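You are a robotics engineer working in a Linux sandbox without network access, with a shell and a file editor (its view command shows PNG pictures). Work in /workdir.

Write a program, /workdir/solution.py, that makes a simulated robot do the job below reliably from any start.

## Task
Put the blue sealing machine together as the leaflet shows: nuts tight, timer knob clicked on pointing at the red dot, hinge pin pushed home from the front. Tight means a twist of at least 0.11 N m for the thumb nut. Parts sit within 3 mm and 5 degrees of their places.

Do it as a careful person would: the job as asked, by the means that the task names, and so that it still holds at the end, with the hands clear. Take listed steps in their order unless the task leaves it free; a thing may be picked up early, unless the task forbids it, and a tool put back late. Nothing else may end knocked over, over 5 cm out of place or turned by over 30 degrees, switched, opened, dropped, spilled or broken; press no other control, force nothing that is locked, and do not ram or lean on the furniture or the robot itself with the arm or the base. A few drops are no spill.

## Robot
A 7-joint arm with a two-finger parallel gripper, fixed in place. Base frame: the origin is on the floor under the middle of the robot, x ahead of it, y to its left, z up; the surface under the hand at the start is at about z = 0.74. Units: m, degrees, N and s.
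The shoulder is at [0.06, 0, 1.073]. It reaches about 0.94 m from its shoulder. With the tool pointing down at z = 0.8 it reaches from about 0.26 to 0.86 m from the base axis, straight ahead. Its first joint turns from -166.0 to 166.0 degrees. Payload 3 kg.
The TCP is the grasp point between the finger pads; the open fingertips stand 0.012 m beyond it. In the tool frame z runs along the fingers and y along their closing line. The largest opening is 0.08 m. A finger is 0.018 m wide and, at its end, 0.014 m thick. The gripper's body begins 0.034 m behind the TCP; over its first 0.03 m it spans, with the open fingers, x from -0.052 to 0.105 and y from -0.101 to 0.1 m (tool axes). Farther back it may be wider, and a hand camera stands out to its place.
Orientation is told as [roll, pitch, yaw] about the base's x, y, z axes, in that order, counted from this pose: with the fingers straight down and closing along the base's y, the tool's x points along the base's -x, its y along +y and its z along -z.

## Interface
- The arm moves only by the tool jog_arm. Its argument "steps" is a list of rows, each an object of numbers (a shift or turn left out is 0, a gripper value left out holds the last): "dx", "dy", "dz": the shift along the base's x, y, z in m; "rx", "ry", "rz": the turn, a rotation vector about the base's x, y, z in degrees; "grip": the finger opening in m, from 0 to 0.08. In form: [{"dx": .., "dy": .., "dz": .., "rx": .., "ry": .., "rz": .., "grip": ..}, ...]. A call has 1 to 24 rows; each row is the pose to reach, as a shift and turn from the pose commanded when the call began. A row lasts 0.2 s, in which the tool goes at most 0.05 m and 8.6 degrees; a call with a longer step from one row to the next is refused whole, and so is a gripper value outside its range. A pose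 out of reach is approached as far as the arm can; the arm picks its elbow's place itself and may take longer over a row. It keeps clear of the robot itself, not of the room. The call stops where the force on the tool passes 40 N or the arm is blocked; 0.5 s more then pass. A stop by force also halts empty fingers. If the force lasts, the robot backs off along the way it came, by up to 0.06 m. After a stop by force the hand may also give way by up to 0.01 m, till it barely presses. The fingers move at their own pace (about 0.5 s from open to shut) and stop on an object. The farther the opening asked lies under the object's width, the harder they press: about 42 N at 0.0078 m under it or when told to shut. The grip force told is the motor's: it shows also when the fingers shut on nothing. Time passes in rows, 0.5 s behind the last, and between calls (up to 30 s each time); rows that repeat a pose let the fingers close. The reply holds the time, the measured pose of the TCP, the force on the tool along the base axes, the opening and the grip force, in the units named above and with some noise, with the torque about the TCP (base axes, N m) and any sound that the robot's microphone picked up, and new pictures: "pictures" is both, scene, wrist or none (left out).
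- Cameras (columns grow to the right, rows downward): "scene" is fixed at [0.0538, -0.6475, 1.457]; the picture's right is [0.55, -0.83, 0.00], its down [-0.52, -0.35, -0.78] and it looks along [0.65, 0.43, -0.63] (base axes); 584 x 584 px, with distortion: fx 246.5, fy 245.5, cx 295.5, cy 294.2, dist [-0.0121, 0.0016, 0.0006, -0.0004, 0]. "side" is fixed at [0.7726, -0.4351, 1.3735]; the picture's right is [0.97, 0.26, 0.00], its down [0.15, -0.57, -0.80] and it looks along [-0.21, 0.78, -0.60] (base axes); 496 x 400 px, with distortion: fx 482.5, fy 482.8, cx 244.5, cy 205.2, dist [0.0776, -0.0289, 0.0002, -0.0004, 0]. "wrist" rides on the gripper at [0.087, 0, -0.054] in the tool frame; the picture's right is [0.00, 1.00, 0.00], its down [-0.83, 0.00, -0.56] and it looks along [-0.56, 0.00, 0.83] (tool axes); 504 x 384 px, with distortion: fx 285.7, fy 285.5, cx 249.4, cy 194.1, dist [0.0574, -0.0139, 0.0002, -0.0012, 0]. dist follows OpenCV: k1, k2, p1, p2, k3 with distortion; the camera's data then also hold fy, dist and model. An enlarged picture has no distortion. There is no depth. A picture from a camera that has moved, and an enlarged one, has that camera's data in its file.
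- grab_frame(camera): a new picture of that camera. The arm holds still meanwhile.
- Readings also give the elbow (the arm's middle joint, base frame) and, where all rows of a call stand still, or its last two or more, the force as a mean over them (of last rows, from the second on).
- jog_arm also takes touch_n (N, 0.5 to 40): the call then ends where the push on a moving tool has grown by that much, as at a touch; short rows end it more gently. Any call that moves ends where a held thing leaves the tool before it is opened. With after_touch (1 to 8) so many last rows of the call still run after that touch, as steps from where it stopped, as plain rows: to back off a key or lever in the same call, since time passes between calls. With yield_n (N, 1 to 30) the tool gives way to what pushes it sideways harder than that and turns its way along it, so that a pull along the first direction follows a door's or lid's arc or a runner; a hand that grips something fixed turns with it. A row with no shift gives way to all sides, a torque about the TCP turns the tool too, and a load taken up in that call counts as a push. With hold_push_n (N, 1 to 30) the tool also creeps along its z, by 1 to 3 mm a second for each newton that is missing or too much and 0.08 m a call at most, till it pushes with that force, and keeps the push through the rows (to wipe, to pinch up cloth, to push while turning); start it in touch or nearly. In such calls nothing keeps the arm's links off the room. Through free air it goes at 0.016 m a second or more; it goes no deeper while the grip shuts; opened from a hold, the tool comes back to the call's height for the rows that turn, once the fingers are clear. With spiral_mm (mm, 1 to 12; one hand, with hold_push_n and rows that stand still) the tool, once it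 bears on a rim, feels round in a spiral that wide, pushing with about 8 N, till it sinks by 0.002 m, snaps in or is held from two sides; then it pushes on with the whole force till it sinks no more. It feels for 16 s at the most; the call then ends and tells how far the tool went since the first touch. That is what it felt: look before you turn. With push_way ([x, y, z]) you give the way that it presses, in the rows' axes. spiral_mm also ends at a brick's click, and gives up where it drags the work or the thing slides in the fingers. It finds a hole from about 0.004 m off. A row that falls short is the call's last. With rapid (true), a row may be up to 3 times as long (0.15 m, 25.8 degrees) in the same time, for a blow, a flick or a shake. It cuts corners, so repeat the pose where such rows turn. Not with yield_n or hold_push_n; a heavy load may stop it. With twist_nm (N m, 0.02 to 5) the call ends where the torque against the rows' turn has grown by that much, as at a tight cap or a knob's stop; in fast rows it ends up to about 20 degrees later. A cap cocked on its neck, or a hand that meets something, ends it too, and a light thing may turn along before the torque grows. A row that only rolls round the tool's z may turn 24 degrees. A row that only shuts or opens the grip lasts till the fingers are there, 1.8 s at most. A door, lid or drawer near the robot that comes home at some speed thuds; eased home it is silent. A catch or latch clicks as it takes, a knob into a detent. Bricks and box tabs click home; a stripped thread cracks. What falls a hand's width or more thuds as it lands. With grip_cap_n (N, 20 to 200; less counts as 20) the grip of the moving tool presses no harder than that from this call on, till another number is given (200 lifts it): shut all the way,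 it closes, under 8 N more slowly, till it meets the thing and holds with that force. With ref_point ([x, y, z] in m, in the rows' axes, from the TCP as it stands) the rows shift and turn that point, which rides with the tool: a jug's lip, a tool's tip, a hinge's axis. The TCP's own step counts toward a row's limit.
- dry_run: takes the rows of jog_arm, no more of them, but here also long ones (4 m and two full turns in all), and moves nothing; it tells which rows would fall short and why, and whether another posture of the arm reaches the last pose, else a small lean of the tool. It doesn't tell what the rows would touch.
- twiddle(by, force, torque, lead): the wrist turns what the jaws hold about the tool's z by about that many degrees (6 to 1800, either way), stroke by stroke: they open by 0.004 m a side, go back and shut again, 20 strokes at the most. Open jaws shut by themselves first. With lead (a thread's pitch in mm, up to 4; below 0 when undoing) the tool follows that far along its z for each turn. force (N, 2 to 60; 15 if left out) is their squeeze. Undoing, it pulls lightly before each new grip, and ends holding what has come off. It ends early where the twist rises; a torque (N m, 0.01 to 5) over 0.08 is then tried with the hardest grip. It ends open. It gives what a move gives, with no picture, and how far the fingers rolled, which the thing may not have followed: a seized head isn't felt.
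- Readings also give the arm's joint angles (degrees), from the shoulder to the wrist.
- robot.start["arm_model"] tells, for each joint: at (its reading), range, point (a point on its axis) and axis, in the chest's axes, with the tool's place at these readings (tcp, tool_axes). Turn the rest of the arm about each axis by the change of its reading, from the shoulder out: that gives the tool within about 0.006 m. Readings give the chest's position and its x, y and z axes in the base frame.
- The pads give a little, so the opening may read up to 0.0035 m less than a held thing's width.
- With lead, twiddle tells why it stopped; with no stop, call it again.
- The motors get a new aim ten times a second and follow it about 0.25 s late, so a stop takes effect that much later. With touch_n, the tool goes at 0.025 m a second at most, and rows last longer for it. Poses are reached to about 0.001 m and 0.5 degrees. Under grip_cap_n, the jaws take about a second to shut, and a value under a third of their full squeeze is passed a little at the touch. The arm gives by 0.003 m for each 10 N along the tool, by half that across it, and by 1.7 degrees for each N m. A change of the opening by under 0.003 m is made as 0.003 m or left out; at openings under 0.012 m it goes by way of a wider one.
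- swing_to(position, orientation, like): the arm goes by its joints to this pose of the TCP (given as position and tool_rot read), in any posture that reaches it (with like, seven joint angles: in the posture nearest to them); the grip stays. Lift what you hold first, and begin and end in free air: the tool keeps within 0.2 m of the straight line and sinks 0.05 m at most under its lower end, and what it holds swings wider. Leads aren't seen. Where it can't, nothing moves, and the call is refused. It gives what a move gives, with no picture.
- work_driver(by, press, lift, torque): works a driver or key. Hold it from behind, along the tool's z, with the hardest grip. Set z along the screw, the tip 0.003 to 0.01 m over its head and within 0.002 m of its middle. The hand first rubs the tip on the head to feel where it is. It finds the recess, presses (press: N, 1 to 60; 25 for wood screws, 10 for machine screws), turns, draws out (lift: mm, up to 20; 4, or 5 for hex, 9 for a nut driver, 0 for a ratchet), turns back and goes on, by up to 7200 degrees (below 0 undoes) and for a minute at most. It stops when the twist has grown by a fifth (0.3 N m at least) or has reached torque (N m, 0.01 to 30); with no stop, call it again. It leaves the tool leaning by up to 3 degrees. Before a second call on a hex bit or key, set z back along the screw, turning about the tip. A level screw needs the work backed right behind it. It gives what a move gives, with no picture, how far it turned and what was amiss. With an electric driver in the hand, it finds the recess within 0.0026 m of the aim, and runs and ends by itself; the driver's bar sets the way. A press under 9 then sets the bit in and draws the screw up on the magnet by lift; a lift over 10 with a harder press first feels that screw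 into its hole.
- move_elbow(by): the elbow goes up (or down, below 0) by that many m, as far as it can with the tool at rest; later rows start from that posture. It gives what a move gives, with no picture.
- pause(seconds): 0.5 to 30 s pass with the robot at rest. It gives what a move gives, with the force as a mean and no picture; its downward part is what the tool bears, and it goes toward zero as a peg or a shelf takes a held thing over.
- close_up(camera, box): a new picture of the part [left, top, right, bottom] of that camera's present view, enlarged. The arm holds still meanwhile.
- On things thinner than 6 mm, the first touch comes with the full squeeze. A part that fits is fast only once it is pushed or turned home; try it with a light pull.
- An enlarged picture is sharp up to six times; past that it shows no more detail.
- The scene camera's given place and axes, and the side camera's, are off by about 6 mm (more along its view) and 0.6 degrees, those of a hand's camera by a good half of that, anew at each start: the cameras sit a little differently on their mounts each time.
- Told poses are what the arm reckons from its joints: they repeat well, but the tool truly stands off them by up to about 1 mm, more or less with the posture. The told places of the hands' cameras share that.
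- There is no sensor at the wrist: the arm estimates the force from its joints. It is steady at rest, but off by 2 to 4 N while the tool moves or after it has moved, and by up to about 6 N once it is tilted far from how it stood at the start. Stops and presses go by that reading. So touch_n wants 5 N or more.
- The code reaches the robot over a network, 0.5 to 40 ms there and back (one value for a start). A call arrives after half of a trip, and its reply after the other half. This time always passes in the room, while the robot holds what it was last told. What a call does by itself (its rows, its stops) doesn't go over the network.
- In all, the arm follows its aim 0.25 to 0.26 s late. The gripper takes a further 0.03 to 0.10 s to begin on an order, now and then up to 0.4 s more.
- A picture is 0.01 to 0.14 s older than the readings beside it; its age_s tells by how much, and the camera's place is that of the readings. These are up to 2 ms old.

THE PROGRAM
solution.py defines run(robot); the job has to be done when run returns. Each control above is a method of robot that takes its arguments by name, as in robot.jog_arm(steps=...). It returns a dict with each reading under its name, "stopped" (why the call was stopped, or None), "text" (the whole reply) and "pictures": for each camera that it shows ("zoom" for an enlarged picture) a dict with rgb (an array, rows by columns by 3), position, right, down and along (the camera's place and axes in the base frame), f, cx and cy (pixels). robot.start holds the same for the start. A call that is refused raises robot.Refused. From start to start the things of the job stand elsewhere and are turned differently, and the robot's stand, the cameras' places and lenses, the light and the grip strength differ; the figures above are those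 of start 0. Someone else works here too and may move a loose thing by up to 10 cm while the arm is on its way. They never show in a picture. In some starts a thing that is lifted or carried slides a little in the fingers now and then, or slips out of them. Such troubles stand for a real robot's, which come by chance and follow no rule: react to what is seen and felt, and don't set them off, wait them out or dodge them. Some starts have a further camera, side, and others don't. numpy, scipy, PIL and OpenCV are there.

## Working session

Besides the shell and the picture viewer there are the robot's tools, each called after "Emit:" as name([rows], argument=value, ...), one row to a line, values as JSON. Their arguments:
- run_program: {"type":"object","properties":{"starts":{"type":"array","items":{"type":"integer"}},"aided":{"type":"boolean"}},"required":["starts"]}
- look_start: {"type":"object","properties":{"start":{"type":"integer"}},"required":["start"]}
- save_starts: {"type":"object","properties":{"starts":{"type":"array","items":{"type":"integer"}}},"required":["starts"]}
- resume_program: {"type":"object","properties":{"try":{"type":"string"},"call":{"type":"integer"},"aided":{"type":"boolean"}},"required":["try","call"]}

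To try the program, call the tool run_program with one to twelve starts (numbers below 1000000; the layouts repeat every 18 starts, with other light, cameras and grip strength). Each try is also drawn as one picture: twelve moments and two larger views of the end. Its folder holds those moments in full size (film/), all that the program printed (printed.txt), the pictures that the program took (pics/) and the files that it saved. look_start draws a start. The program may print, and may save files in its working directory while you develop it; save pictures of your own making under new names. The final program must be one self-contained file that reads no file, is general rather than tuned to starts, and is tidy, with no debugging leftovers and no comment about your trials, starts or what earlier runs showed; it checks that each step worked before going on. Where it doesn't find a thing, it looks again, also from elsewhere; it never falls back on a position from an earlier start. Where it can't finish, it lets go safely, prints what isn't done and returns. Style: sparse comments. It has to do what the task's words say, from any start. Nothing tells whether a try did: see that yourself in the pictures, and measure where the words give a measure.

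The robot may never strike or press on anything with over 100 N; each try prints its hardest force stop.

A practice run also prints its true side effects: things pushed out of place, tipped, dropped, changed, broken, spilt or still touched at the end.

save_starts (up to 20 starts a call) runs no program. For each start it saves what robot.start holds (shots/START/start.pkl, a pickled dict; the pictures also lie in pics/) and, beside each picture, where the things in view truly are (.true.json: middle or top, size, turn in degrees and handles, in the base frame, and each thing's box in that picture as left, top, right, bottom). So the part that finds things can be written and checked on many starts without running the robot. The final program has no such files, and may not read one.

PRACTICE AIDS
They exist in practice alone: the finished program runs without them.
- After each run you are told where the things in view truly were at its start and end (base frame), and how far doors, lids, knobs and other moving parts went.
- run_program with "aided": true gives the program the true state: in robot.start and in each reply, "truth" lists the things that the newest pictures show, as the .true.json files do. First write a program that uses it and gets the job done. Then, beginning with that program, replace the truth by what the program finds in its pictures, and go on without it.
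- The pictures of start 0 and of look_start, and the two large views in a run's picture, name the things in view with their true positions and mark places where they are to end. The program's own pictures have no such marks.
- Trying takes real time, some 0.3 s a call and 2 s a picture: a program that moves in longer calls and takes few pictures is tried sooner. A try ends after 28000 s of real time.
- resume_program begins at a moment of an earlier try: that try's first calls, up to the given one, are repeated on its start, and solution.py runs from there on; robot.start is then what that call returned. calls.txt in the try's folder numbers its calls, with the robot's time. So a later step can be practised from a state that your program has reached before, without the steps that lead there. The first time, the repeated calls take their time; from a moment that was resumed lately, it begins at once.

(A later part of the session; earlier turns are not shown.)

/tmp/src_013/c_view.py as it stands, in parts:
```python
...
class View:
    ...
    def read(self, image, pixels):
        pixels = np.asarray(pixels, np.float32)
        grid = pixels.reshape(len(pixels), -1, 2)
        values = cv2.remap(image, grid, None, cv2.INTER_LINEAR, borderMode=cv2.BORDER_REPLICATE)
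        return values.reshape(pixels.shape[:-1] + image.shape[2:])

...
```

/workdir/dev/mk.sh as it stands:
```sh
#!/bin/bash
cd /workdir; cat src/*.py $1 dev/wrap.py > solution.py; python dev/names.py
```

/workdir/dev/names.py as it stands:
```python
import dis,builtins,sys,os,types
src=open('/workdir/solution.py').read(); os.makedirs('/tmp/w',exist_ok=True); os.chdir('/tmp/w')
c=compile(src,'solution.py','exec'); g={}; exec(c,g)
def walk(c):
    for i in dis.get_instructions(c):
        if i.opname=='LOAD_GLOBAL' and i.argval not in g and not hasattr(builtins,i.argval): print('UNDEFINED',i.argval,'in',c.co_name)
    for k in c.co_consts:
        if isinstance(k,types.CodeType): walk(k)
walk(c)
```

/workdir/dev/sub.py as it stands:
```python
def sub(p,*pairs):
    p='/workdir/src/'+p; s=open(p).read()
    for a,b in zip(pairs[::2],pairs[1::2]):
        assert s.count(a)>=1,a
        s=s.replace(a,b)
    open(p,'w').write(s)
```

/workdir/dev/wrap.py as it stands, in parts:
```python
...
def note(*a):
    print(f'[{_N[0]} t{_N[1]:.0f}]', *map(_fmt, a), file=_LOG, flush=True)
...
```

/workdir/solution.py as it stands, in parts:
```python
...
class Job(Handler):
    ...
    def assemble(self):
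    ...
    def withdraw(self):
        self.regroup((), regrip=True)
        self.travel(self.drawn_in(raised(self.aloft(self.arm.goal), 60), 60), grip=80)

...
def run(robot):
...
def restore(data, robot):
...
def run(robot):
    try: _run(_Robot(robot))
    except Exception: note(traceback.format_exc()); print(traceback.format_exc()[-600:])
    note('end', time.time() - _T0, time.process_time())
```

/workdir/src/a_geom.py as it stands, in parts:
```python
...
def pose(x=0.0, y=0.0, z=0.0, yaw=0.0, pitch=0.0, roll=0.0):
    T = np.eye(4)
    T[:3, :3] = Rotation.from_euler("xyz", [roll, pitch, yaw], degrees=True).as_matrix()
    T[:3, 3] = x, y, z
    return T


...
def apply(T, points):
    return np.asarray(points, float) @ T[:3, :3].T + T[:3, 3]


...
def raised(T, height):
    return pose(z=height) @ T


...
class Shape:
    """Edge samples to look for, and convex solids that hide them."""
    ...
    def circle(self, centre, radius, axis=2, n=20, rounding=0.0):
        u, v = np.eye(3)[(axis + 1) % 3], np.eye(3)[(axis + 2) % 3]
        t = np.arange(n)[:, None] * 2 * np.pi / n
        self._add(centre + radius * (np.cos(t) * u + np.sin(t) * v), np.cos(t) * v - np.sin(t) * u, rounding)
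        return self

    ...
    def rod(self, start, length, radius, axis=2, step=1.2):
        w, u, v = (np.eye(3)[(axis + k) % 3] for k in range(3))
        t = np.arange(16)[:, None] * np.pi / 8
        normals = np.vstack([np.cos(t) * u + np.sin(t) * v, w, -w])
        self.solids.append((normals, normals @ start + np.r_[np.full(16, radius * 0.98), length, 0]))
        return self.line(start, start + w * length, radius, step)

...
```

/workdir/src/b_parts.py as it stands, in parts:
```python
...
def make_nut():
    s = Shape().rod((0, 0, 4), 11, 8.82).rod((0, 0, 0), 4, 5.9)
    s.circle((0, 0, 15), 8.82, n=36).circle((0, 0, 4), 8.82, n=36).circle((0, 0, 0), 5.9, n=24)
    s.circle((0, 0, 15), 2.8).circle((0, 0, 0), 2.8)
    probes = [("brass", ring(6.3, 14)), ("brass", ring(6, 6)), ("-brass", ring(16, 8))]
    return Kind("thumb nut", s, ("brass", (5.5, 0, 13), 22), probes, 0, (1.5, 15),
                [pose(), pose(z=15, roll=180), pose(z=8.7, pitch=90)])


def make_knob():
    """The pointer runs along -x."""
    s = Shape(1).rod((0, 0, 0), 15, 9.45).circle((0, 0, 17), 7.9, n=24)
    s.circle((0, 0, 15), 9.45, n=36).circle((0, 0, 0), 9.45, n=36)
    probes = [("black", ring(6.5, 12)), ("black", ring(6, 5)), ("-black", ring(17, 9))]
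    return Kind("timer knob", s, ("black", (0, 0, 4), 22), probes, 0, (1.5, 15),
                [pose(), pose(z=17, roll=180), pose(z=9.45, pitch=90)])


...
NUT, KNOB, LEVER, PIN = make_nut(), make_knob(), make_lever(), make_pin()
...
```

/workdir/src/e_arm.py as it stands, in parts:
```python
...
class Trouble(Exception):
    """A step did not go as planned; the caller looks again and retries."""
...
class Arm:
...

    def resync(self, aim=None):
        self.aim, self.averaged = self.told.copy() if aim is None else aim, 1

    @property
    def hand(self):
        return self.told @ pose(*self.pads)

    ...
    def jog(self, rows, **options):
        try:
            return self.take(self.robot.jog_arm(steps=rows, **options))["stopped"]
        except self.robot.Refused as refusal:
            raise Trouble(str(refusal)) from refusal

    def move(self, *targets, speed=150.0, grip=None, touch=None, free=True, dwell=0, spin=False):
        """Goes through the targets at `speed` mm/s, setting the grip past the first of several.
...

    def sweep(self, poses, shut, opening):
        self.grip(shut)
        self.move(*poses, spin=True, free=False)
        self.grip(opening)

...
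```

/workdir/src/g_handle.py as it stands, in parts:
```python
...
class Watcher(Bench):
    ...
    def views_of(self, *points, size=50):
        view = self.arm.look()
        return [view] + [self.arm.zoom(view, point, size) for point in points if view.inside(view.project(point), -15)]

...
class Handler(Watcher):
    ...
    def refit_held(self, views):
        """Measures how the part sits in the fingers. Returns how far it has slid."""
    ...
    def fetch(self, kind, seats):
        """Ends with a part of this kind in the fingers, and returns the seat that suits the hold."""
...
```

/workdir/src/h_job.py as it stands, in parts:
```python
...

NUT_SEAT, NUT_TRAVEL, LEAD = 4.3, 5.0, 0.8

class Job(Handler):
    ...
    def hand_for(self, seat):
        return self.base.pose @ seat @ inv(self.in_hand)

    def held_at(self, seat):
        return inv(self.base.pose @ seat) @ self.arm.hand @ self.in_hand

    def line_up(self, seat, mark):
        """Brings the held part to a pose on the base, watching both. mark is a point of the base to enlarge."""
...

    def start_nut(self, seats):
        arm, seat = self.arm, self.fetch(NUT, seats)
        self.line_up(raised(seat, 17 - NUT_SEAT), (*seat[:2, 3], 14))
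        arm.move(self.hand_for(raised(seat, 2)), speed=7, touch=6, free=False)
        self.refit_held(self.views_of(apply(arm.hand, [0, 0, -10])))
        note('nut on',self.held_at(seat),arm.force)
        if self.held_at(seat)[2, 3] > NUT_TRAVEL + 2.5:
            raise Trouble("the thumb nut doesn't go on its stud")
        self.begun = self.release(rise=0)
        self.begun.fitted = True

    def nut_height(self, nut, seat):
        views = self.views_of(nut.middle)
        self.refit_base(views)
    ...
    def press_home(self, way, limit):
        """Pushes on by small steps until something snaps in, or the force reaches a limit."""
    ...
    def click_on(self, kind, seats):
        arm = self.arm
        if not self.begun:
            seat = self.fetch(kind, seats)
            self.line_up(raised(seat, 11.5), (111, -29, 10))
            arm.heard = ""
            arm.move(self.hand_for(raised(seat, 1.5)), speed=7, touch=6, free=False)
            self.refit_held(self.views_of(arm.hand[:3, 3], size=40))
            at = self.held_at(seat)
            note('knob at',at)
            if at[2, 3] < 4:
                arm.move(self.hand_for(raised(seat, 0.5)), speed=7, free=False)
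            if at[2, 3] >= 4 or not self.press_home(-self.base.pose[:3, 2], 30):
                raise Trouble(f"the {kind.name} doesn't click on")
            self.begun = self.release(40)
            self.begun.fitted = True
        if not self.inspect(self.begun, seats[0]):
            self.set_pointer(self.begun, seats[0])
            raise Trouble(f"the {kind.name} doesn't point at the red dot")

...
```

```bash
cd /workdir; cat src/c_view.py src/d_find.py; cat dev/replay.py dev/feas.py dev/tr.py dev/lg.sh; ls runs | tail -15
```

```text
# ---------------------------------------------------------------- pictures and edge fitting

class Camera:
    """What is learnt about a camera: the correction to its told pose, and how it shows the table."""

    def __init__(self):
        self.mount, self.doubt, self.wood = np.zeros(6), 6.0, None


class View:
    def __init__(self, picture, camera, to_hand=None, opening=None):
        self.rgb = np.asarray(picture["rgb"])
        self.height, self.width = self.rgb.shape[:2]
        self.focal = np.array([picture["f"], picture.get("fy") or picture["f"]], float)
        self.centre = np.array([picture["cx"], picture["cy"]], float) - 0.5
        self.dist = np.zeros(5) if picture.get("dist") is None else np.array(picture["dist"], float)
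        self.told = np.eye(4)
        axes = np.column_stack([picture["right"], picture["down"], picture["along"]])
        self.told[:3, :3] = Rotation.from_matrix(axes).as_matrix()
        self.told[:3, 3] = np.array(picture["position"]) * 1000
        self.camera, self.hand = camera, None if to_hand is None else self.told @ to_hand
        self.fingers = [] if to_hand is None else [(finger_shape(opening), self.hand)]
        self.tone = np.log(cv2.GaussianBlur(self.rgb.astype(np.float32), (0, 0), 0.7) + 20)

    @property
    def pose(self):
        return self.told @ nudge(self.camera.mount)

    @cached_property
    def colours(self):
        wood = wood_of([self]) if self.camera.wood is None else self.camera.wood
        return colour_maps(self.rgb, wood, int(36 * self.focal[0] / max(self.told[2, 3] - TABLE - 20, 60)) | 1)

    @cached_property
    def clear(self):
        """Which pixels the fingers leave free."""
        rows, columns = np.mgrid[2:self.height:4, 2:self.width:4]
        rays = (np.c_[columns.ravel(), rows.ravel()] - self.centre) / self.focal
        points = apply(self.pose, 200 * np.c_[rays, np.ones(len(rays))])
        free = np.ones(len(points), np.uint8)
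        for shape, T in self.fingers:
            free[shape.hides(T, self.pose[:3, 3], points, 2.0)] = 0
        return cv2.resize(free.reshape(rows.shape), (self.width, self.height), interpolation=cv2.INTER_NEAREST) > 0

    @cached_property
    def edges(self):
        """Thin edge strength for eight directions of the edge's normal."""
        dx, dy = (cv2.Sobel(self.tone, cv2.CV_32F, k, 1 - k, scale=1 / 8) for k in (1, 0))
        slopes = np.stack([np.linalg.norm(float(np.cos(t)) * dx + float(np.sin(t)) * dy, axis=2)
                           for t in np.arange(8) * np.pi / 8])
        slopes = np.maximum(slopes - np.roll(slopes, 4, axis=0), 0)
        return np.stack([(s / (cv2.dilate(s, np.ones((3, 3))) + 0.02)) ** 2 for s in slopes])

    def project(self, points):
        local = apply(inv(self.pose), points)
        depth = np.maximum(local[..., 2], 1.0)
        x, y = (local[..., 0] / depth).clip(-2, 2), (local[..., 1] / depth).clip(-2, 2)
        k1, k2, p1, p2, k3 = self.dist
        r2 = np.minimum(x * x + y * y, 3.0)
        gain = 1 + r2 * (k1 + r2 * (k2 + r2 * k3))
        u = x * gain + 2 * p1 * x * y + p2 * (r2 + 2 * x * x)
        v = y * gain + p1 * (r2 + 2 * y * y) + 2 * p2 * x * y
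        return np.stack([u, v], -1) * self.focal + self.centre

    def inside(self, pixels, border=3):
        return ((pixels >= border) & (pixels <= [self.width - 1 - border, self.height - 1 - border])).all(-1)

    def read(self, image, pixels):
        pixels = np.asarray(pixels, np.float32)
        grid = pixels.reshape(len(pixels), -1, 2)
        values = cv2.remap(image, grid, None, cv2.INTER_LINEAR, borderMode=cv2.BORDER_REPLICATE)
        return values.reshape(pixels.shape[:-1] + image.shape[2:])

    def shows(self, points, others=(), margin=1.0):
        eye = self.pose[:3, 3]
        seen = self.inside(self.project(points))
        for shape, T in self.fingers + list(others):
            seen[seen] = ~shape.hides(T, eye, points[seen], margin)
        return seen

    def edges_of(self, shape, T, others=()):
        """Visible samples in the shape's frame, with their pixels, normals and pixels per mm."""
        eye = self.pose[:3, 3]
        sight = shape.points - apply(inv(T), eye)
        aside = np.cross(shape.tangents, unit(sight))
        local = shape.points + unit(aside) * shape.radii[:, None]
        points = apply(T, local)
        seen = self.shows(points, others) & (np.linalg.norm(aside, axis=1) > 0.2)
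        seen[seen] = ~shape.hides(T, eye, points[seen], -0.12)
        pixels = self.project(points[seen])
        along = unit(self.project(apply(T, local[seen] + 0.1 * shape.tangents[seen])) - pixels)
        scale = self.focal[0] / np.linalg.norm(sight[seen], axis=1)
        return local[seen], pixels, along[:, ::-1] * [1, -1], scale

    def match(self, shape, T, reach, others=()):
        """For each visible sample, the likeliest picture edge within `reach` mm."""
        local, pixels, normals, scale = self.edges_of(shape, T, others)
        if not len(local):
            return local, pixels, normals, scale, scale
        span = np.clip(reach * scale, 2.0, 40.0)
        steps = np.arange(-np.ceil(span.max()) - 1.5, np.ceil(span.max()) + 2, 0.5)
        line = pixels[:, None] + steps[:, None] * normals[:, None]
        aside = normals[:, None, ::-1] * [1, -1]
        profile = sum(self.read(self.tone, line + k * aside) for k in (-1.3, 0, 1.3)) / 3
        light = np.exp(profile)
        slope = np.linalg.norm(light[:, 2:] - light[:, :-2], axis=2)
        contrast = np.linalg.norm(profile[:, 3:-1] - profile[:, 1:-3], axis=2)
        left, mid, right = slope[:, :-2], slope[:, 1:-1], slope[:, 2:]
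        offsets = steps[2:-2] + 0.25 * (right - left) / np.maximum(2 * mid - left - right, 1e-6)
        peak = (mid > left) & (mid >= right) & (np.abs(steps[2:-2]) <= span[:, None])
        merit = peak * contrast / (contrast + 0.15) * np.exp(-(steps[2:-2] / span[:, None]) ** 2)
        best = np.arange(len(local)), merit.argmax(1)
        weight = peak[best] * np.clip((contrast[best] - 0.025) / 0.06, 0, 1)
        return local, pixels + (offsets[best] * peak[best])[:, None] * normals, normals, scale, weight


def adjust(sights, sigma, reaches, start=None):
    """Robust least squares over edge matches.

    sights(x) lists (view, shape, pose, others) for parameters x; sigma is the prior on each parameter.
    Returns x, the share of visible samples that lie on an edge (for the worse of the first two
    parameters) and their number.
    """
    sigma = np.asarray(sigma, float)
    x = np.zeros(len(sigma)) if start is None else start

    def misses(x):
        return np.concatenate([((view.project(apply(T, m[0])) - m[1]) * m[2]).sum(1)
                               for (view, _, T, _), m in zip(sights(x), matches)])

    for reach in reaches:
        matches = [view.match(shape, T, reach, others) for view, shape, T, others in sights(x)]
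        scale, weight = (np.concatenate([m[k] for m in matches]) for k in (3, 4))
        if len(weight) < 8:
            return x, 0.0, 0
        origin, base = x.copy(), misses(x)
        J = np.column_stack([(misses(x + 0.01 * e) - base) / 0.01 for e in np.eye(len(x))])
        for shrink in (1.0, 0.7, 0.5, 0.35, 0.25):
            miss = base + J @ (x - origin)
            w = weight / (1 + (miss / np.maximum(0.5, 0.6 * shrink * reach * scale)) ** 2) ** 2 / 4
            x = x - np.linalg.solve(J.T * w @ J + np.diag(sigma ** -2), J.T * w @ miss + x / sigma ** 2)
    good = (np.abs(misses(x)) < np.maximum(0.9, 0.35 * scale)) & (weight > 0.3)
    bearing = (J[:, :2] / scale[:, None]) ** 2 + 0.02
    return x, float((good @ bearing / bearing.sum(0)).min()), int(good.sum())


# ---------------------------------------------------------------- finding things

def hues(rgb):
    level = np.log(cv2.GaussianBlur(np.asarray(rgb, np.float32), (0, 0), 0.6) + 4)
    return np.dstack([level[..., 0] - level[..., 1], level[..., 1] - level[..., 2], level[..., 1]])


def wood_of(views):
    """The table's colour, against which all others are judged."""
    pixels = np.vstack([hues(view.rgb).reshape(-1, 3)[::7] for view in views])
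    wood = pixels[(pixels[:, 0] > 0.08) & (pixels[:, 1] > 0.18)]
    wood = wood if len(wood) else pixels
    return np.r_[np.median(wood[:, :2], axis=0), np.percentile(wood[:, 2], 75)]


def ramp(value, low, high):
    return np.clip((value - low) / (high - low), 0, 1)


def colour_maps(rgb, wood, blot):
    """Black is whatever is much darker than all round it and less than `blot` pixels wide."""
    warm, yellow, light = np.moveaxis(hues(rgb) - np.float32(wood), 2, 0)
    around = cv2.morphologyEx(light, cv2.MORPH_CLOSE, np.ones((blot, blot)))
    grey = ramp(warm + yellow, -0.18, -0.34) * ramp(warm + yellow, -1.05, -0.85) * ramp(warm, 0.2, 0.05)
    blue = ramp(warm + yellow, -0.85, -1.05) * ramp(yellow, -0.45, -0.55)
    return {
        "blue": blue,
        "grey": grey,
        "pale": grey * ramp(light, -1.1, -0.7),
        "dark": grey * ramp(light, -0.2, -0.55),
        "black": ramp(around - light, 0.3, 0.65) * ramp(light, -0.45, -0.75) * ramp(np.maximum(warm, yellow), 0.2, 0.08) * (1 - blue),
        "tan": ramp(cv2.blur(warm + yellow, (3, 3)), 0.06, 0.17) * ramp(yellow, 0.6, 0.4),
        "brass": ramp(yellow, 0.2, 0.4) * ramp(warm, -0.3, -0.2) * ramp(yellow - warm, 0.15, 0.3),
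        "red": ramp(warm - yellow, 0.3, 0.5) * ramp(warm, 0.2, 0.4),
    }


def pick_pixels(image, pixels, *layer):
    height, width = image.shape[-2:]
    rows, columns = (pixels[..., 1] + 0.5).clip(0, height - 1), (pixels[..., 0] + 0.5).clip(0, width - 1)
    return image[(*layer, rows.astype(int), columns.astype(int))]


def tint(view, colour, points):
    """How well the picture shows a colour at these points: 0.5 where it can't tell."""
    pixels = view.project(points)
    value = pick_pixels(view.colours[colour.lstrip("-")], pixels)
    known = view.inside(pixels, 1) & pick_pixels(view.clear, pixels)
    return np.where(known, 1 - value if colour[0] == "-" else value, 0.5)


def colour_merit(view, kind, T, others=()):
    merit = 1.0
    for colour, local in kind.probes:
        points = apply(T, local)
        seen = view.shows(points, others, -1)
        if colour[0] == "-" or kind is HOLDER:
            seen &= ~kind.shape.hides(T, view.pose[:3, 3], points, -1 if kind is HOLDER else 1)
        merit *= tint(view, colour, points[seen]).mean() if seen.any() else 0.8 if colour[0] == "-" else 0.25
    return merit


def spot(view, kind, lie, around, radius, others, count):
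    """Poses near a point, resting as `lie`, whose colours agree best with the picture."""
    colour, anchor, extent = kind.seed
    anchor = apply(lie, anchor)
    grid = np.mgrid[-radius:radius:kind.grain[0], -radius:radius:kind.grain[0]].reshape(2, -1).T
    grid = grid[np.hypot(*grid.T) <= radius] + around[:2]
    seeds = np.c_[grid, np.full(len(grid), anchor[2])]
    seeds = seeds[tint(view, colour, seeds) > 0.5]
    if extent:
        seeds = seeds[tint(view, colour, seeds[:, None] + ring(extent, 0, 12)).mean(1) < 0.62]
    seeds = seeds[view.shows(seeds, others, -2)]
    yaws = np.arange(0, 360 if 5 < tilt_of(lie) < 175 else kind.fold or 1, kind.grain[1])
    turns = Rotation.from_euler("z", yaws[:, None], degrees=True).as_matrix()
    at, turn = (index.ravel() for index in np.indices((len(seeds), len(yaws))))
    merit = np.ones(len(at))
    for colour, local in kind.probes:
        offsets = (apply(lie, local) - anchor) @ turns.transpose(0, 2, 1)
        merit *= np.concatenate([tint(view, colour, seeds[a, None] + offsets[t]).mean(1)
                                 for a, t in zip(*(np.array_split(i, len(at) // 20000 + 1) for i in (at, turn)))])
        keep = np.argsort(-merit, kind="stable")[:max(3000, len(merit) // 6)]
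        keep = keep[merit[keep] > 0.08]
        at, turn, merit = at[keep], turn[keep], merit[keep]
    found = []
    while len(at) and len(found) < count:
        found.append(pose(*seeds[at[0]], yaws[turn[0]]) @ pose(*-anchor) @ lie)
        apart = np.abs(wrap((yaws[turn] - yaws[turn[0]]) * 360 / (kind.fold or 360)))
        keep = (np.linalg.norm(seeds[at] - seeds[at[0]], axis=1) > 10 + kind.size / 20) | (apart > 30)
        at, turn = at[keep], turn[keep]
    return found


def scan(views, shape, place, sigma, others=()):
    """The parameters of place(), within a few sigma, that lay most of a shape's edges on the pictures'."""
    best, sights = np.zeros((1, len(sigma))), []
    for view in views:
        local, pixels, normals, scale = view.edges_of(shape, place(best[0]), others)
        if len(local) >= 8:
            J = np.stack([view.project(apply(place(0.1 * e), local)) - pixels for e in np.eye(len(sigma))]) / 0.1
            facing = np.round(np.arctan2(normals[:, 1], normals[:, 0]) * 8 / np.pi).astype(int) % 8
            sights.append((view, pixels, J, facing, 0.2 * max(sigma[:2]) * np.median(scale)))
    random = np.random.default_rng(0)
    for spread in (1.0, 0.5, 0.25, 0.1) if sights else ():
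        tries = best[:, None] + random.normal(size=(len(best), 3000 // len(best), len(sigma))) * sigma * spread
        tries, merit = np.vstack([best, *tries]), 0
        for view, pixels, J, facing, blur in sights:
            maps = np.stack([cv2.GaussianBlur(layer, (0, 0), max(0.6, spread * blur)) for layer in view.edges])
            merit += pick_pixels(maps, pixels + np.tensordot(tries, J, 1), facing).sum(1)
        best = tries[np.argsort(-merit * (1 - 0.006 * ((tries / sigma) ** 2).sum(1)))[:24]]
    return best[0]


def locate(views, kind, T, sigma, others=(), pivot=None):
    """Fits a pose near T; sigma bounds its shifts and turns about the pivot.

    Returns the pose and the share of the edges in view that were found.
    """
    pivot = pose(*apply(T, kind.middle), yaw_of(T)) if pivot is None else pivot
    held, sigma = inv(pivot) @ T, np.asarray(sigma, float)

    def place(x):
        return pivot @ nudge(x) @ held

    apart = views[:1] + [view for view in views[1:2] if gap(view.told, views[0].told)[0] > 10]
    start = scan(apart, kind.shape, place, sigma, others)
    x, share, count = adjust(lambda x: [(view, kind.shape, place(x), others) for view in views],
                             sigma, (1.5, 0.8, 0.5), start)
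    T = place(x)
    T, likeness = pointed(views, T) if kind is KNOB else (T, bored(views, T) if kind is NUT else 1.0)
    return T, share * likeness * min(1.0, count / 25)


def sharpest(views, face, radius):
    """The view that best shows a round face, if any does."""
    views = [view for view in views if view.shows(apply(face, ring(radius, 0)), margin=-1).all()
             and unit(apply(inv(face), view.pose[:3, 3]))[2] > 0.25]
    return max(views, key=lambda view: view.focal[0] / gap(view.pose, face)[0], default=None)


def bored(views, T):
    """How well the nut's dark bore shows where it should."""
    for face in T @ pose(z=15), T @ pose(roll=180):
        view = sharpest(views, face, 4)
        if view:
            inner, outer = (view.read(view.tone, view.project(apply(face, ring(r, 0, 16)))).mean(1) for r in (1.9, 3.9))
            return 0.55 + 0.45 * ramp(np.mean(outer > inner + 0.06), 0.6, 0.95)
    return 0.8


def pointed(views, T):
    """The knob's pose, turned to match the bright bar on its top, and how well that bar shows."""
    view = sharpest(views, T @ pose(z=17), 8)
    if not view:
        return T, 0.75
    xs, ys = np.linspace(-6.4, -1.6, 13), np.linspace(-3, 3, 61)
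    patch = np.array([[(x, y, 17.2) for y in ys] for x in xs])

    def light(yaw):
        return np.exp(view.read(view.tone, view.project(apply(T @ pose(yaw=yaw), patch)))).mean(2)

    yaw = max(range(0, 360, 5), key=lambda yaw: np.sort(light(yaw)[:, 20:41].mean(1))[:9].mean())
    for _ in range(3):
        shown = light(yaw)
        dark, bright = np.percentile(shown, (25, 90))
        bar = ramp(shown, (2 * dark + bright) / 3, bright + 1) + 1e-6
        yaw += np.degrees(np.arctan(np.polyfit(xs, bar @ ys / bar.sum(1), 1)[0]))
    return T @ pose(yaw=yaw), 0.4 + 0.6 * ramp(shown.max(1).min() / dark, 1.15, 1.5)


def detect(view, kind, lies, around, radius, others=(), count=5):
    """Things of a kind that rest near a point in one of these ways, the likeliest first."""
    things = []
    for lie in lies:
        for T in spot(view, kind, lie, around, radius, others, count):
            turn = 0.8 * kind.grain[1] if kind.fold or tilt_of(lie) % 180 else 0.01
            doubt = view.camera.doubt
            sigma = [doubt + kind.size / 60, doubt + kind.size / 150, doubt, doubt / 12, doubt / 12, turn]
            T, share = locate([view], kind, T, sigma, others)
            in_view = view.shows(apply(T, kind.shape.points), others).mean()
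            things.append(Thing(kind, T, share * np.sqrt(colour_merit(view, kind, T, others) * min(1, in_view + 0.3))))
    return distinct(things)


def squared(kind, T):
    """The most nearly upright of the poses that look the same."""
    centre = pose(*kind.middle)
    rolls = [heading([T[2, 2], -T[2, 1]])] if kind is PIN else [0, 180] if kind in (BAR, PLATE) else [0]
    return min((T @ centre @ pose(roll=roll) @ inv(centre) for roll in rolls), key=tilt_of)


def distinct(things):
    kept = []
    for thing in sorted(things, key=lambda t: -t.merit):
        if all(np.linalg.norm(thing.middle - other.middle) > 14 + thing.kind.size / 12 for other in kept):
            kept.append(thing)
    return kept
# usage: exec after setting RUN; gives job_at(call), view_at(call)
import os,glob,pickle
R=f'/workdir/runs/{RUN}'; os.makedirs('/tmp/w',exist_ok=True); os.chdir('/tmp/w')
exec(open('/workdir/dev/lib.py').read()); exec(open('/workdir/dev/wrap.py').read()); _LOG=sys.stdout
class Fake:
    Refused=type('Refused',(Exception,),{})
    def __init__(s):
        f=open(R+'/replies.pkl','rb'); s.start=pickle.load(f); s.L=[]
        P=[p for p in sorted(glob.glob(R+'/pics/*.png'),key=lambda p:int(p.split('/')[-1].split('_')[0])) if not p.split('/')[-1].startswith('000_')]
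        try:
            while True: s.L.append(pickle.load(f))
        except EOFError: pass
        W=[p for e in s.L for p in e[2]['pictures'].values()]
        for p,fn in zip(W,P[-len(W):]): p['file']=fn
        s.off=min([int(f[-7:-3]) for f in glob.glob(R+'/ck*')]) if 'arm_model' not in s.start or 'b64decode' in open(R+'/solution.py').read() else 0; s.i=0
    def get(s,i):
        n,k,r=s.L[i]
        for p in r['pictures'].values(): p['rgb']=cv2.imread(p['file'])[:,:,::-1]
        return n,k,r
    def __getattr__(s,name):
        def call(**k):
            n,_,r=s.get(s.i); s.i+=1; assert n==name,('diverged',s.i+s.off,n,name); return r
        return call
fake=Fake()
def job_at(c):
    c=max(k for k in [int(f[-7:-3]) for f in glob.glob(R+'/ck*')] if k<=c)
    fake.i=c-fake.off; _N[0]=c; return restore(open(R+'/ck%04d.gz'%c,'rb').read(),_Robot(fake))
def view_at(job,c):
    n,k,r=fake.get(c-1-fake.off); a=job.arm
    o=next(e[2]['grip_width'] for e in fake.L[c-1-fake.off::-1] if 'grip_width' in e[2])*1000
    return View(list(r['pictures'].values())[0],a.camera,a.from_lens@pose(*a.pads),o)
import sys
RUN='015_start5'
exec(open('/workdir/dev/replay.py').read())
LAY=pickle.load(open('/workdir/dev/layouts.pkl','rb'))
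for n in map(int,sys.argv[1:]):
    job=job_at(22); lay=LAY[n]; lay=list(lay.values()) if isinstance(lay,dict) else lay
    job.last_seen={}; job.steps=Job(job.arm.robot).steps; job.table=740; job.things=[Thing(TRUE[t['name']][0],true_pose(t)) for t in lay if t['name'] in TRUE]
    if not job.all_of(HOLDER): job.things+=[Thing(HOLDER,raised(true_pose({**t,'name':'pin block'}),-6)) for t in lay if t['name']=='hinge pin']
    job.base=job.all_of(BASE)[0]; job.bare[:]=1
    for t in lay:
        if t['name'] not in TRUE:
            l=apply(inv(pose(*np.array(t['centre'])*1000,t['yaw'])),np.dstack([job.cells,0*job.bare])); s=np.array(t['size'])*500+15
            job.bare[(abs(l[...,0])<s[0])&(abs(l[...,1])<s[1])]=0
    out=[]
    for kind,fit,seats in job.steps:
        k=HOLDER if kind is PIN else kind
        if not job.loose(k): out.append(kind.name.split()[-1]+':?'); continue
        th=job.choose(k); hold=job.plan(th,seats); s=kind.name.split()[-1]+':'
        eul=lambda h:'p%d'%round(Rotation.from_matrix(h[:3,:3]).as_euler('xyz',degrees=True)[1])+('r%d'%round(Rotation.from_matrix(h[:3,:3]).as_euler('xyz',degrees=True)[0])).replace('r0','')
        if hold is None:
            hold=job.plan(th)
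            if hold is None: out.append(s+'UNREACHABLE'); job.things.remove(th); continue
            s+='stage(%s)'%eul(hold); job.held,job.in_hand=th,inv(hold)
            if k is HOLDER: th.kind=PIN
            ok=next((t for t,h in islice(job.putting_poses(seats),12) if h),None); job.held=None
            if ok is None: out.append(s+'NOSEAT'); job.things.remove(th); continue
            hold=job.plan(th,seats)
        c,seat=job.best_seat(th,hold,seats); th.pose=job.base.pose@pose(*seat[:3,3],yaw_of(seat)); th.fitted=True
        s+=eul(hold).replace('p0','')+('T%d'%round(tilt_of(seat)) if tilt_of(seat)>1 else '')
        if kind is NUT:
            try: st=job.stroke(th,seat); s+='/%d'%len(st)+eul(st[0]).replace('p0','')
            except Trouble: s+='/NOROOM'
        if kind is LEVER: s+='x%d'%hold[0,3]
        out.append(s)
    print(n,'' if job.all_of(LEAFLET) else 'noleaf',' '.join(o for o in out if not o.endswith((':',':/17'))),flush=True)
import sys,glob,re,itertools
for d in sorted(glob.glob(f'/workdir/runs/{sys.argv[1]}_start*'),key=lambda d:int(d.split('start')[1])):
    L=open(d+'/log.txt').read().split('\n'); step=''; ev=[]
    for l in L:
        if '] STEP' in l: step=l.split()[-1]
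        c=l[1:].split(' ')[0]
        if 'TROUBLE' in l:
            t=l.split('TROUBLE ')[1]; t='SLIP' if 'left the tool' in t else 'FORCE' if 'its limit' in t else ' '.join(t.split()[3:9]); ev.append((step+':'+t,c))
        if '] study' in l: ev.append((step+':study',c))
        if '] set down' in l: ev.append((step+':setdown',c))
        if 'Traceback' in l: ev.append(('CRASH',c))
    print(d.split('start')[1],'; '.join(f"{k}@{g[0][1]}"+(f"x{len(g)}" if len(g)>1 else '') for k,g in ((k,list(g)) for k,g in itertools.groupby(ev,lambda e:e[0])))[:int(sys.argv[2]) if len(sys.argv)>2 else 600])
#!/bin/bash
grep '^\[' /workdir/runs/$1_start$2/log.txt | grep -v '\]    \|STEP\|press <\|lined' | cut -c1-${3:-150}
018_start10
018_start3
018_start5
019_start38
019_start39
019_start41
019_start42
019_start44
019_start45
019_start46
019_start47
019_start48
019_start49
019_start51
019_start52
```

```bash
cd /workdir; cat dev/res.sh; cat dev/lib.py | head -40; python dev/tr.py 019 300; dev/lg.sh 019 39 | grep -n 'nut' | head -12; cat /tmp/x.py
```

```text
#!/bin/bash
# res.sh RUN CALL : builds a solution.py that goes on from that checkpoint
cd /workdir; python - <<P > /tmp/res.py
import base64
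print("def run(robot):\n    import base64\n    _N[0]=$2\n    restore(base64.b64decode(%r), robot).assemble()" % base64.b64encode(open('runs/$1/ck%04d.gz' % $2,'rb').read()))
P
dev/mk.sh /tmp/res.py
import pickle, sys, glob, time
for f in sorted(glob.glob('/workdir/src/[a-y]*.py')): exec(compile(open(f).read(),f,'exec'))
np.set_printoptions(precision=2,suppress=True,linewidth=170)
def draw(v,items,sc=1,gain=1):
    im=cv2.resize(v.rgb[:,:,::-1].copy(),None,fx=sc,fy=sc,interpolation=cv2.INTER_CUBIC)
    if gain!=1: im=(255*(im/255.)**(1/gain)).astype(np.uint8)
    for it in items:
        _,px,_,_=v.edges_of(*it)
        for p in px:
            q=(p+0.5)*sc-0.5; im[int(round(q[1])),int(round(q[0]))]=(0,255,0)
    return im
def mont(ims,cols,fn='/workdir/pics/m.png'):
    h=max(i.shape[0] for i in ims); w=max(i.shape[1] for i in ims)
    W=np.zeros((h*((len(ims)+cols-1)//cols),w*cols,3),np.uint8)
    for k,i in enumerate(ims): W[k//cols*h:k//cols*h+i.shape[0],k%cols*w:k%cols*w+i.shape[1]]=i
    cv2.imwrite(fn,W)
TRUE={'sealer base':(BASE,pose(19.5,0,9.8)),'insulating bar':(BAR,pose(z=-2.5)),'heating wire':(WIRE,pose(z=-1)),'wire cover':(COVER,pose(z=-4.4)),'clamp plate':(PLATE,pose(z=-1.5)),
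 'thumb nut':(NUT,pose(z=-7.5)),'timer knob':(KNOB,pose(z=-8.5)),'pressing arm':(LEVER,pose(-136.5,0,5)),'pin block':(HOLDER,pose(0,0,6,90)@pose(-15.5)),'sealer leaflet':(LEAFLET,pose(0,-93,-133))}
def true_pose(t): return pose(*np.array(t['centre'])*1000,t['yaw'])@TRUE[t['name']][1]
import json
def load(run,cam,opening=80):
    out=[]
    for f in sorted(glob.glob(f'/workdir/runs/{run}/pics/*.png')):
        if 'scene' in f or 'side' in f: continue
        out.append(f)
    return out
def view_of(f,cam,H=None,opening=80):
    p=json.load(open(f[:-4]+'.json')); p['rgb']=cv2.imread(f)[:,:,::-1]
    v=View(p,cam)
    if H is not None: v=View(p,cam,H,opening)
    return v
38 nut:doesn't go on its stud@164x2; nut:setdown@177; nut:doesn't go on its stud@318x2; nut:setdown@332; nut:doesn't go on its stud@358x2; nut:setdown@370; nut:doesn't go on its stud@635x2; nut:setdown@647
39 nut:doesn't go on its stud@170x2; nut:setdown@182; nut:doesn't go on its stud@209x2; nut:setdown@223; nut:doesn't go on its stud@249x2; nut:setdown@261; nut:doesn't go on its stud@288x2; nut:setdown@300
41 plate:setdown@128; plate:close on the clamp plate@141; plate:doesn't go down@163; plate:setdown@163; nut:doesn't go on its stud@319x2; nut:setdown@332; nut:doesn't go on its stud@357x2; nut:setdown@371; nut:doesn't go on its stud@397x2; knob:study@768
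42 bar:setdown@31; cover:doesn't sit in its place@118; cover:FORCE@156; cover:study@166; plate:FORCE@218x8
44 bar:doesn't go down@41; nut:doesn't go on its stud@297x2; nut:setdown@309; nut:doesn't go on its stud@334x2; nut:setdown@348; nut:doesn't go on its stud@375x2; nut:setdown@387; nut:doesn't go on its stud@414x2; nut:setdown@426
45 plate:FORCE@129x8
46 bar:setdown@30; nut:doesn't go on its stud@178x3
47 bar:setdown@30; plate:FORCE@133x8
48 plate:setdown@137; plate:SLIP@138; plate:study@145; plate:can't be taken as it lies@147; plate:study@154; plate:can't be taken as it lies@156; plate:study@163; plate:can't be taken as it lies@165; plate:study@172; plate:can't be taken as it lies@174; plate:study@181; plate:can't be taken as it lies@
49 bar:setdown@30; plate:FORCE@129x8
51 nut:doesn't go on its stud@285x2; nut:setdown@297; nut:doesn't go on its stud@322x2; nut:setdown@336; nut:doesn't go on its stud@482; knob:study@715x2; arm:study@775x2
52 bar:setdown@30; plate:setdown@138; nut:doesn't go on its stud@188x2; nut:setdown@202; nut:doesn't go on its stud@227x2; nut:setdown@239; nut:doesn't go on its stud@264x2; nut:setdown@276; nut:doesn't go on its stud@302x2; nut:setdown@316
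22:[150 t194] confirm thumb nut <654.9 78.9 741.0|r0.0 p0.0 y0.0> 0.98 <654.7 78.7 741.6|r-0.0 p0.0 y0.1> 0.98
23:[156 t200] take thumb nut hold <-0.0 0.0 14.6|r0.0 p0.0 y30.0> err <0.4 0.0 -0.3|r-0.1 p-0.0 y-0.1> 16.60 43.20 slack 195.85
24:[170 t210] nut on <-0.7 -0.4 10.7|r-0.2 p0.6 y-0.0> [-0.5  0.8  0.7]
25:[170 t210] TROUBLE the thumb nut doesn't go on its stud
26:[182 t217] nut on <0.2 -0.5 11.7|r-0.6 p1.6 y-0.3> [-0.7  1.2  3.8]
27:[182 t217] TROUBLE the thumb nut doesn't go on its stud
29:[189 t232] confirm thumb nut <426.0 324.5 740.8|r0.0 p0.0 y-48.4> 0.92 <426.0 324.5 740.8|r0.0 p0.0 y-48.3> 0.92
30:[195 t238] take thumb nut hold <-0.0 0.0 14.6|r0.0 p0.0 y135.0> err <-0.3 -0.4 0.4|r-0.0 p-0.0 y0.0> 16.80 42.80 slack 303.91
31:[209 t247] nut on <-0.6 0.0 12.2|r-0.1 p-0.2 y-0.2> [0.2 1.2 1.3]
32:[209 t247] TROUBLE the thumb nut doesn't go on its stud
33:[223 t256] nut on <-0.1 -0.5 12.3|r0.3 p0.1 y-0.1> [0.5 1.7 0.2]
34:[223 t256] TROUBLE the thumb nut doesn't go on its stud
_J=Job.__init__
def _i(s,r):
    _J(s,r); s.steps=s.steps[-2:]
Job.__init__=_i
_W=Job.withdraw
def _w(s):
    if not s.steps and s.base.pose[0,3]<720:
        a=s.arm; seat=pose(-145,-20.6,28,90)
        def pull():
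            s.travel(s.hand_for(seat@pose(-1,0,30)),grip=25); a.move(s.hand_for(seat@pose(-1)),speed=30); a.grip(0)
            for k in range(1,5): a.move(s.hand_for(seat@pose(-1-k)),free=False); note('PULL',k,a.force)
            a.move(s.hand_for(seat@pose(-1)),free=False); a.grip(25); a.move(raised(a.goal,40))
        pull()
        T=min((s.base.pose@pose(-145,-7,28+3.2+TIP,y) for y in (0,180)),key=s.awkwardness)
        s.travel(raised(T,30),grip=66); a.move(T,speed=20,touch=7); a.heard=''; a.grip(0); a.move(a.goal,dwell=3,free=False)
        note('SQUEEZE',a.opening,a.reply['finger_force'],a.snapped(),'heard' in a.heard); a.grip(66); a.move(raised(a.goal,40))
        pull()
    _W(s)
Job.withdraw=_w
```

```bash
cd /workdir; python - <<'E'
exec(open('dev/sub.py').read())
sub('e_arm.py','''    def resync(self, aim=None):
        self.aim, self.averaged = self.told.copy() if aim is None else aim, 1
''','''    def resync(self):
        self.aim, self.averaged = self.told.copy(), 0
''','''    def sweep(self, poses''','''    def feel_down(self):
        """Bears lightly on a rim and circles until the held part sinks in."""
        self.jog([{"dz": 0.0}] * 3, hold_push_n=6, spiral_mm=3, push_way=[0, 0, -1])
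        note('feel',self.reply['text'].replace('\\n',' | '))
        self.resync()

    def sweep(self, poses''')
sub('h_job.py','''        note('nut on',self.held_at(seat),arm.force)
''','''        note('nut on',self.held_at(seat),arm.force)
        if self.held_at(seat)[2, 3] > NUT_TRAVEL + 2.5:
            arm.feel_down()
            self.refit_held(self.views_of(apply(arm.hand, [0, 0, -10])))
            note('nut on',self.held_at(seat),arm.force)
''')
E
grep -n "resync(" src/*.py; ls runs/019_start39/ck*; dev/res.sh 019_start39 147 2>&1 | tail -3; sed -n 140,152p runs/019_start39/calls.txt | cut -c1-150
```

```text
src/e_arm.py:27:        self.resync()
src/e_arm.py:48:    def resync(self):
src/e_arm.py:123:                self.resync()
src/e_arm.py:145:        self.resync()
src/e_arm.py:154:            self.resync()
runs/019_start39/ck0024.gz
runs/019_start39/ck0049.gz
runs/019_start39/ck0074.gz
runs/019_start39/ck0099.gz
runs/019_start39/ck0124.gz
runs/019_start39/ck0147.gz
runs/019_start39/ck0170.gz
runs/019_start39/ck0182.gz
runs/019_start39/ck0209.gz
runs/019_start39/ck0223.gz
runs/019_start39/ck0249.gz
runs/019_start39/ck0261.gz
runs/019_start39/ck0288.gz
bash: line 158: dev/res.sh: Permission denied
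140 183.3 s close_up
141 184.5 s jog_arm
142 185.7 s jog_arm
143 185.7 s grab_frame
144 186.8 s jog_arm
145 188.3 s jog_arm
146 188.3 s grab_frame
147 188.4 s close_up
148 194.3 s jog_arm
149 194.3 s grab_frame
150 194.4 s close_up
151 197.0 s jog_arm
152 197.0 s grab_frame
```

```bash
cd /workdir; cat > dev/res.sh <<'X'
#!/bin/bash
# res.sh RUN CALL [NSTEPS] [extra.py]: builds a solution.py that goes on from that checkpoint
cd /workdir; python - <<P > /tmp/res.py
import base64
print("def run(robot):\n    import base64\n    _N[0]=$2\n    j=restore(base64.b64decode(%r), robot); j.steps=j.steps[:${3:-99}]; j.assemble(); j.withdraw()" % base64.b64encode(open('runs/$1/ck%04d.gz' % $2,'rb').read()))
P
cat $4 </dev/null >> /tmp/res.py
dev/mk.sh /tmp/res.py
X
chmod +x dev/res.sh; dev/res.sh 019_start39 147 2
```

```text
(no output)
```

Emit:
resume_program(try="019_start39", call=147, aided=true)

```text
start 39: the program ran to its end; ended at 485 s after 247 calls; force stops 0; side effects: none; picture: runs/020_start39/film.png
truly, at the start (base frame, m): sealer base middle [0.491, 0.127, 0.788], turned 84.0 degrees; insulating bar middle [0.652, 0.52, 0.754], turned -14.0 degrees; heating wire middle [0.629, 0.431, 0.753], turned -14.0 degrees; wire cover middle [0.64, 0.475, 0.756], turned -14.0 degrees; clamp plate middle [0.663, 0.561, 0.753], turned -14.0 degrees; clamp plate middle [0.619, 0.392, 0.753], turned -14.0 degrees; pressing arm middle [0.753, 0.168, 0.755], turned -111.0 degrees; hinge pin middle [0.615, 0.004, 0.767], turned -72.0 degrees; thumb nut middle [0.654, 0.08, 0.747], turned 65.0 degrees; thumb nut middle [0.687, -0.069, 0.747], turned 78.0 degrees; thumb nut middle [0.737, -0.012, 0.747], turned 21.0 degrees; thumb nut middle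 [0.855, -0.072, 0.747], turned 123.0 degrees; timer knob middle [0.891, -0.029, 0.748], turned -171.0 degrees; pin block middle [0.616, 0.004, 0.761], turned -72.0 degrees; tartlet insert middle [0.575, -0.216, 0.751], turned -91.0 degrees; short divider middle [0.65, -0.216, 0.759], turned -90.0 degrees
truly, at the end (base frame, m): sealer base middle [0.49, 0.127, 0.788], turned 84.0 degrees; insulating bar middle [0.492, 0.148, 0.8], turned 84.0 degrees; heating wire middle [0.492, 0.147, 0.804], turned 84.0 degrees; wire cover middle [0.492, 0.148, 0.802], turned 84.0 degrees; clamp plate middle [0.517, 0.144, 0.801], turned -96.0 degrees; clamp plate middle [0.467, 0.15, 0.801], turned 84.0 degrees; pressing arm middle [0.753, 0.168, 0.755], turned -111.0 degrees; hinge pin middle [0.615, 0.004, 0.767], turned -72.0 degrees; thumb nut middle [0.473, 0.205, 0.81], turned 30.0 degrees; thumb nut middle [0.512, 0.09, 0.81], turned 71.0 degrees; thumb nut middle [0.737, -0.012, 0.747], turned 21.0 degrees; thumb nut middle [0.855, -0.072, 0.747], turned 123.0 degrees; timer knob middle [0.891, -0.029, 0.748], turned -171.0 degrees; pin block middle [0.616, 0.004, 0.761], turned -72.0 degrees; tartlet insert middle [0.575, -0.216, 0.751], turned -91.0 degrees; short divider middle [0.65, -0.216, 0.759], turned -90.0 degrees
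```

```bash
cd /workdir; dev/lg.sh 020 39 900 | grep 'feel\|nut on\|TROUB\|height' | cut -c1-800
```

```text
[168 t208] nut on <-0.0 0.2 11.6|r-0.0 p-0.1 y-0.3> [-1.1  1.3  1. ]
[169 t211] feel t: 211.0 | position: [0.4729, 0.2039, 0.8237] | tool_rot: [-0.2, 0.1, 53.0] | wrist_force: [-0.2, -0.1, 1.3] | mean force: [-1.78, -0.52, 5.3] | torque: [-0.13, -0.29, 0.28] | grip_width: 0.016 | finger_force: 42.8 | joint angles: [6.7, 15.0, 17.5, 144.5, -12.7, 21.7, -17.5] | elbow: [0.214, 0.0431, 1.358] | joints allow a turn about the tool's z of: [190.0, -230.0] | the tool went since the first touch: [-0.0007, -0.001, -0.006] | chest position: [-0.0, 0.0001, 1.073] | chest axes: [[1.0, 0.0, 0.0], [0.0, 1.0, 0.0], [0.0, 0.0, 1.0]] | stopped in row 3: it sank and bears again, or is held from two sides; the commanded pose is now the measured one
[171 t211] nut on <-1.2 -0.5 5.5|r-0.0 p0.1 y-0.3> [-0.2 -0.1  1.3]
[174 t212] nut height 5.27 17 <475.3 204.0 820.5|r0.0 p0.0 y106.2>
[196 t243] nut height 2.74 17 <475.3 203.6 820.5|r0.0 p0.0 y106.1>
[218 t276] nut height 1.08 17 <474.9 203.8 820.5|r0.0 p0.0 y106.1>
[228 t291] nut height 0.31 17 <474.9 203.5 820.6|r0.0 p0.0 y106.1>
[253 t316] nut height -0.27 17 <474.6 203.7 820.4|r0.0 p0.0 y106.2>
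[290 t351] nut on <0.2 -0.1 10.0|r-0.2 p0.1 y-0.1> [ 0.9  2.3 -1.5]
[291 t358] feel t: 357.5 | position: [0.5115, 0.0894, 0.8226] | tool_rot: [-0.4, -0.6, 38.6] | wrist_force: [-0.7, 0.7, 1.5] | mean force: [-0.7, 1.02, 6.26] | torque: [-0.02, -0.28, 0.22] | grip_width: 0.016 | finger_force: 42.8 | joint angles: [2.6, 14.4, 7.7, 145.2, -5.8, 19.9, -23.2] | elbow: [0.217, 0.018, 1.3588] | joints allow a turn about the tool's z of: [190.0, -230.0] | the tool went since the first touch: [0.0, 0.0, 0.0] | chest position: [-0.0, 0.0001, 1.073] | chest axes: [[1.0, 0.0, 0.0], [0.0, 1.0, 0.0], [0.0, 0.0, 1.0]] | stopped in row 3: it sank and bears again, or is held from two sides; the commanded pose is now the measured one
[293 t358] nut on <-0.5 -0.2 5.2|r-0.0 p0.0 y0.2> [-0.7  0.7  1.5]
[296 t359] nut height 4.88 17 <512.8 89.1 820.8|r0.0 p0.0 y91.1>
[318 t392] nut height 3.12 17 <513.1 89.2 820.5|r0.0 p0.0 y91.1>
[340 t424] nut height 1.39 17 <513.2 89.2 820.5|r0.0 p0.0 y91.1>
[354 t444] nut height 0.29 17 <513.2 89.2 820.3|r0.0 p0.0 y91.1>
[379 t469] nut height 0.01 17 <513.2 89.1 820.5|r0.0 p0.0 y91.1>
```

```bash
cd /workdir; python - <<'E'
exec(open('dev/sub.py').read())
sub('b_parts.py','''    s = Shape().rod((0, 0, 4), 11, 8.82).rod((0, 0, 0), 4, 5.9)
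    s.circle((0, 0, 15), 8.82, n=36).circle((0, 0, 4), 8.82, n=36).circle((0, 0, 0), 5.9, n=24)''','''    s = Shape().rod((0, 0, 4), 11, 8.95).rod((0, 0, 0), 4, 6)
    s.circle((0, 0, 15), 8.95, n=36).circle((0, 0, 4), 8.95, n=36).circle((0, 0, 0), 6, n=24)''',
'''    s = Shape(1).rod((0, 0, 0), 15, 9.45).circle((0, 0, 17), 7.9, n=24)
    s.circle((0, 0, 15), 9.45, n=36).circle((0, 0, 0), 9.45, n=36)''','''    s = Shape(1).rod((0, 0, 0), 15, 9.49).circle((0, 0, 17), 7.9, n=24)
    s.circle((0, 0, 15), 9.49, n=36).circle((0, 0, 0), 9.49, n=36)''')
sub('h_job.py','NUT_SEAT, NUT_TRAVEL, LEAD = 4.3, 5.0, 0.8','NUT_SEAT, NUT_TRAVEL, LEAD = 4.1, 4.6, 0.8',
'''        self.line_up(raised(seat, 17 - NUT_SEAT), (*seat[:2, 3], 14))
        arm.move(self.hand_for(raised(seat, 2)), speed=7, touch=6, free=False)
        self.refit_held(self.views_of(apply(arm.hand, [0, 0, -10])))
        note('nut on',self.held_at(seat),arm.force)
        if self.held_at(seat)[2, 3] > NUT_TRAVEL + 2.5:
            arm.feel_down()
            self.refit_held(self.views_of(apply(arm.hand, [0, 0, -10])))
            note('nut on',self.held_at(seat),arm.force)
        if self.held_at(seat)[2, 3] > NUT_TRAVEL + 2.5:
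            raise Trouble("the thumb nut doesn't go on its stud")
''','''        self.line_up(raised(seat, 18 - NUT_SEAT), (*seat[:2, 3], 14))
        self.slip_on(seat, NUT_TRAVEL + 2.5)
''','''    def start_nut(self, seats):
        arm, seat = self.arm, self.fetch(NUT, seats)
''','''    def slip_on(self, seat, below):
        """Lowers the held part over its stud or shaft, to less than `below` mm above its seat."""
        arm = self.arm
        arm.move(self.hand_for(raised(seat, 1.5)), speed=7, touch=6, free=False)
        for feel in (False, True):
            if feel:
                arm.feel_down()
            self.refit_held(self.views_of(apply(arm.hand, [0, 0, -8])))
            note('slip on',self.held_at(seat),arm.force)
            if self.held_at(seat)[2, 3] < below:
                return
        raise Trouble(f"the {self.held.kind.name} doesn't go on")

    def start_nut(self, seats):
        seat = self.fetch(NUT, seats)
''','''            arm.move(self.hand_for(raised(seat, 1.5)), speed=7, touch=6, free=False)
            self.refit_held(self.views_of(arm.hand[:3, 3], size=40))
            at = self.held_at(seat)
            note('knob at',at)
            if at[2, 3] < 4:
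                arm.move(self.hand_for(raised(seat, 0.5)), speed=7, free=False)
            if at[2, 3] >= 4 or not self.press_home(-self.base.pose[:3, 2], 30):
''','''            self.slip_on(seat, 4)
            arm.move(self.hand_for(raised(seat, 0.5)), speed=7, free=False)
            if not self.press_home(-self.base.pose[:3, 2], 30):
''','self.line_up(raised(seat, 11.5), (111, -29, 10))','self.line_up(raised(seat, 12), (111, -29, 10))')
sub('e_arm.py',"note('feel',self.reply['text'].replace('\\n',' | '))","note('feel',self.reply['stopped'],self.force)")
E
python - <<'E'
import cv2,glob,numpy as np
rows=[]
for s in (42,45,47,38):
    P=sorted(glob.glob(f'/workdir/runs/019_start{s}/pics/*.png'),key=lambda p:int(p.split('/')[-1].split('_')[0]))
    sc=[p for p in P if 'scene' in p][0]; W=[p for p in P if 'wrist' in p and '000_' not in p]
    ims=[cv2.resize(cv2.imread(p),(400,305)) for p in (sc,W[1],W[3],W[4])]
    rows.append(np.hstack(ims))
cv2.imwrite('/workdir/pics/m.png',np.vstack(rows))
E
```

```text
(no output)
```

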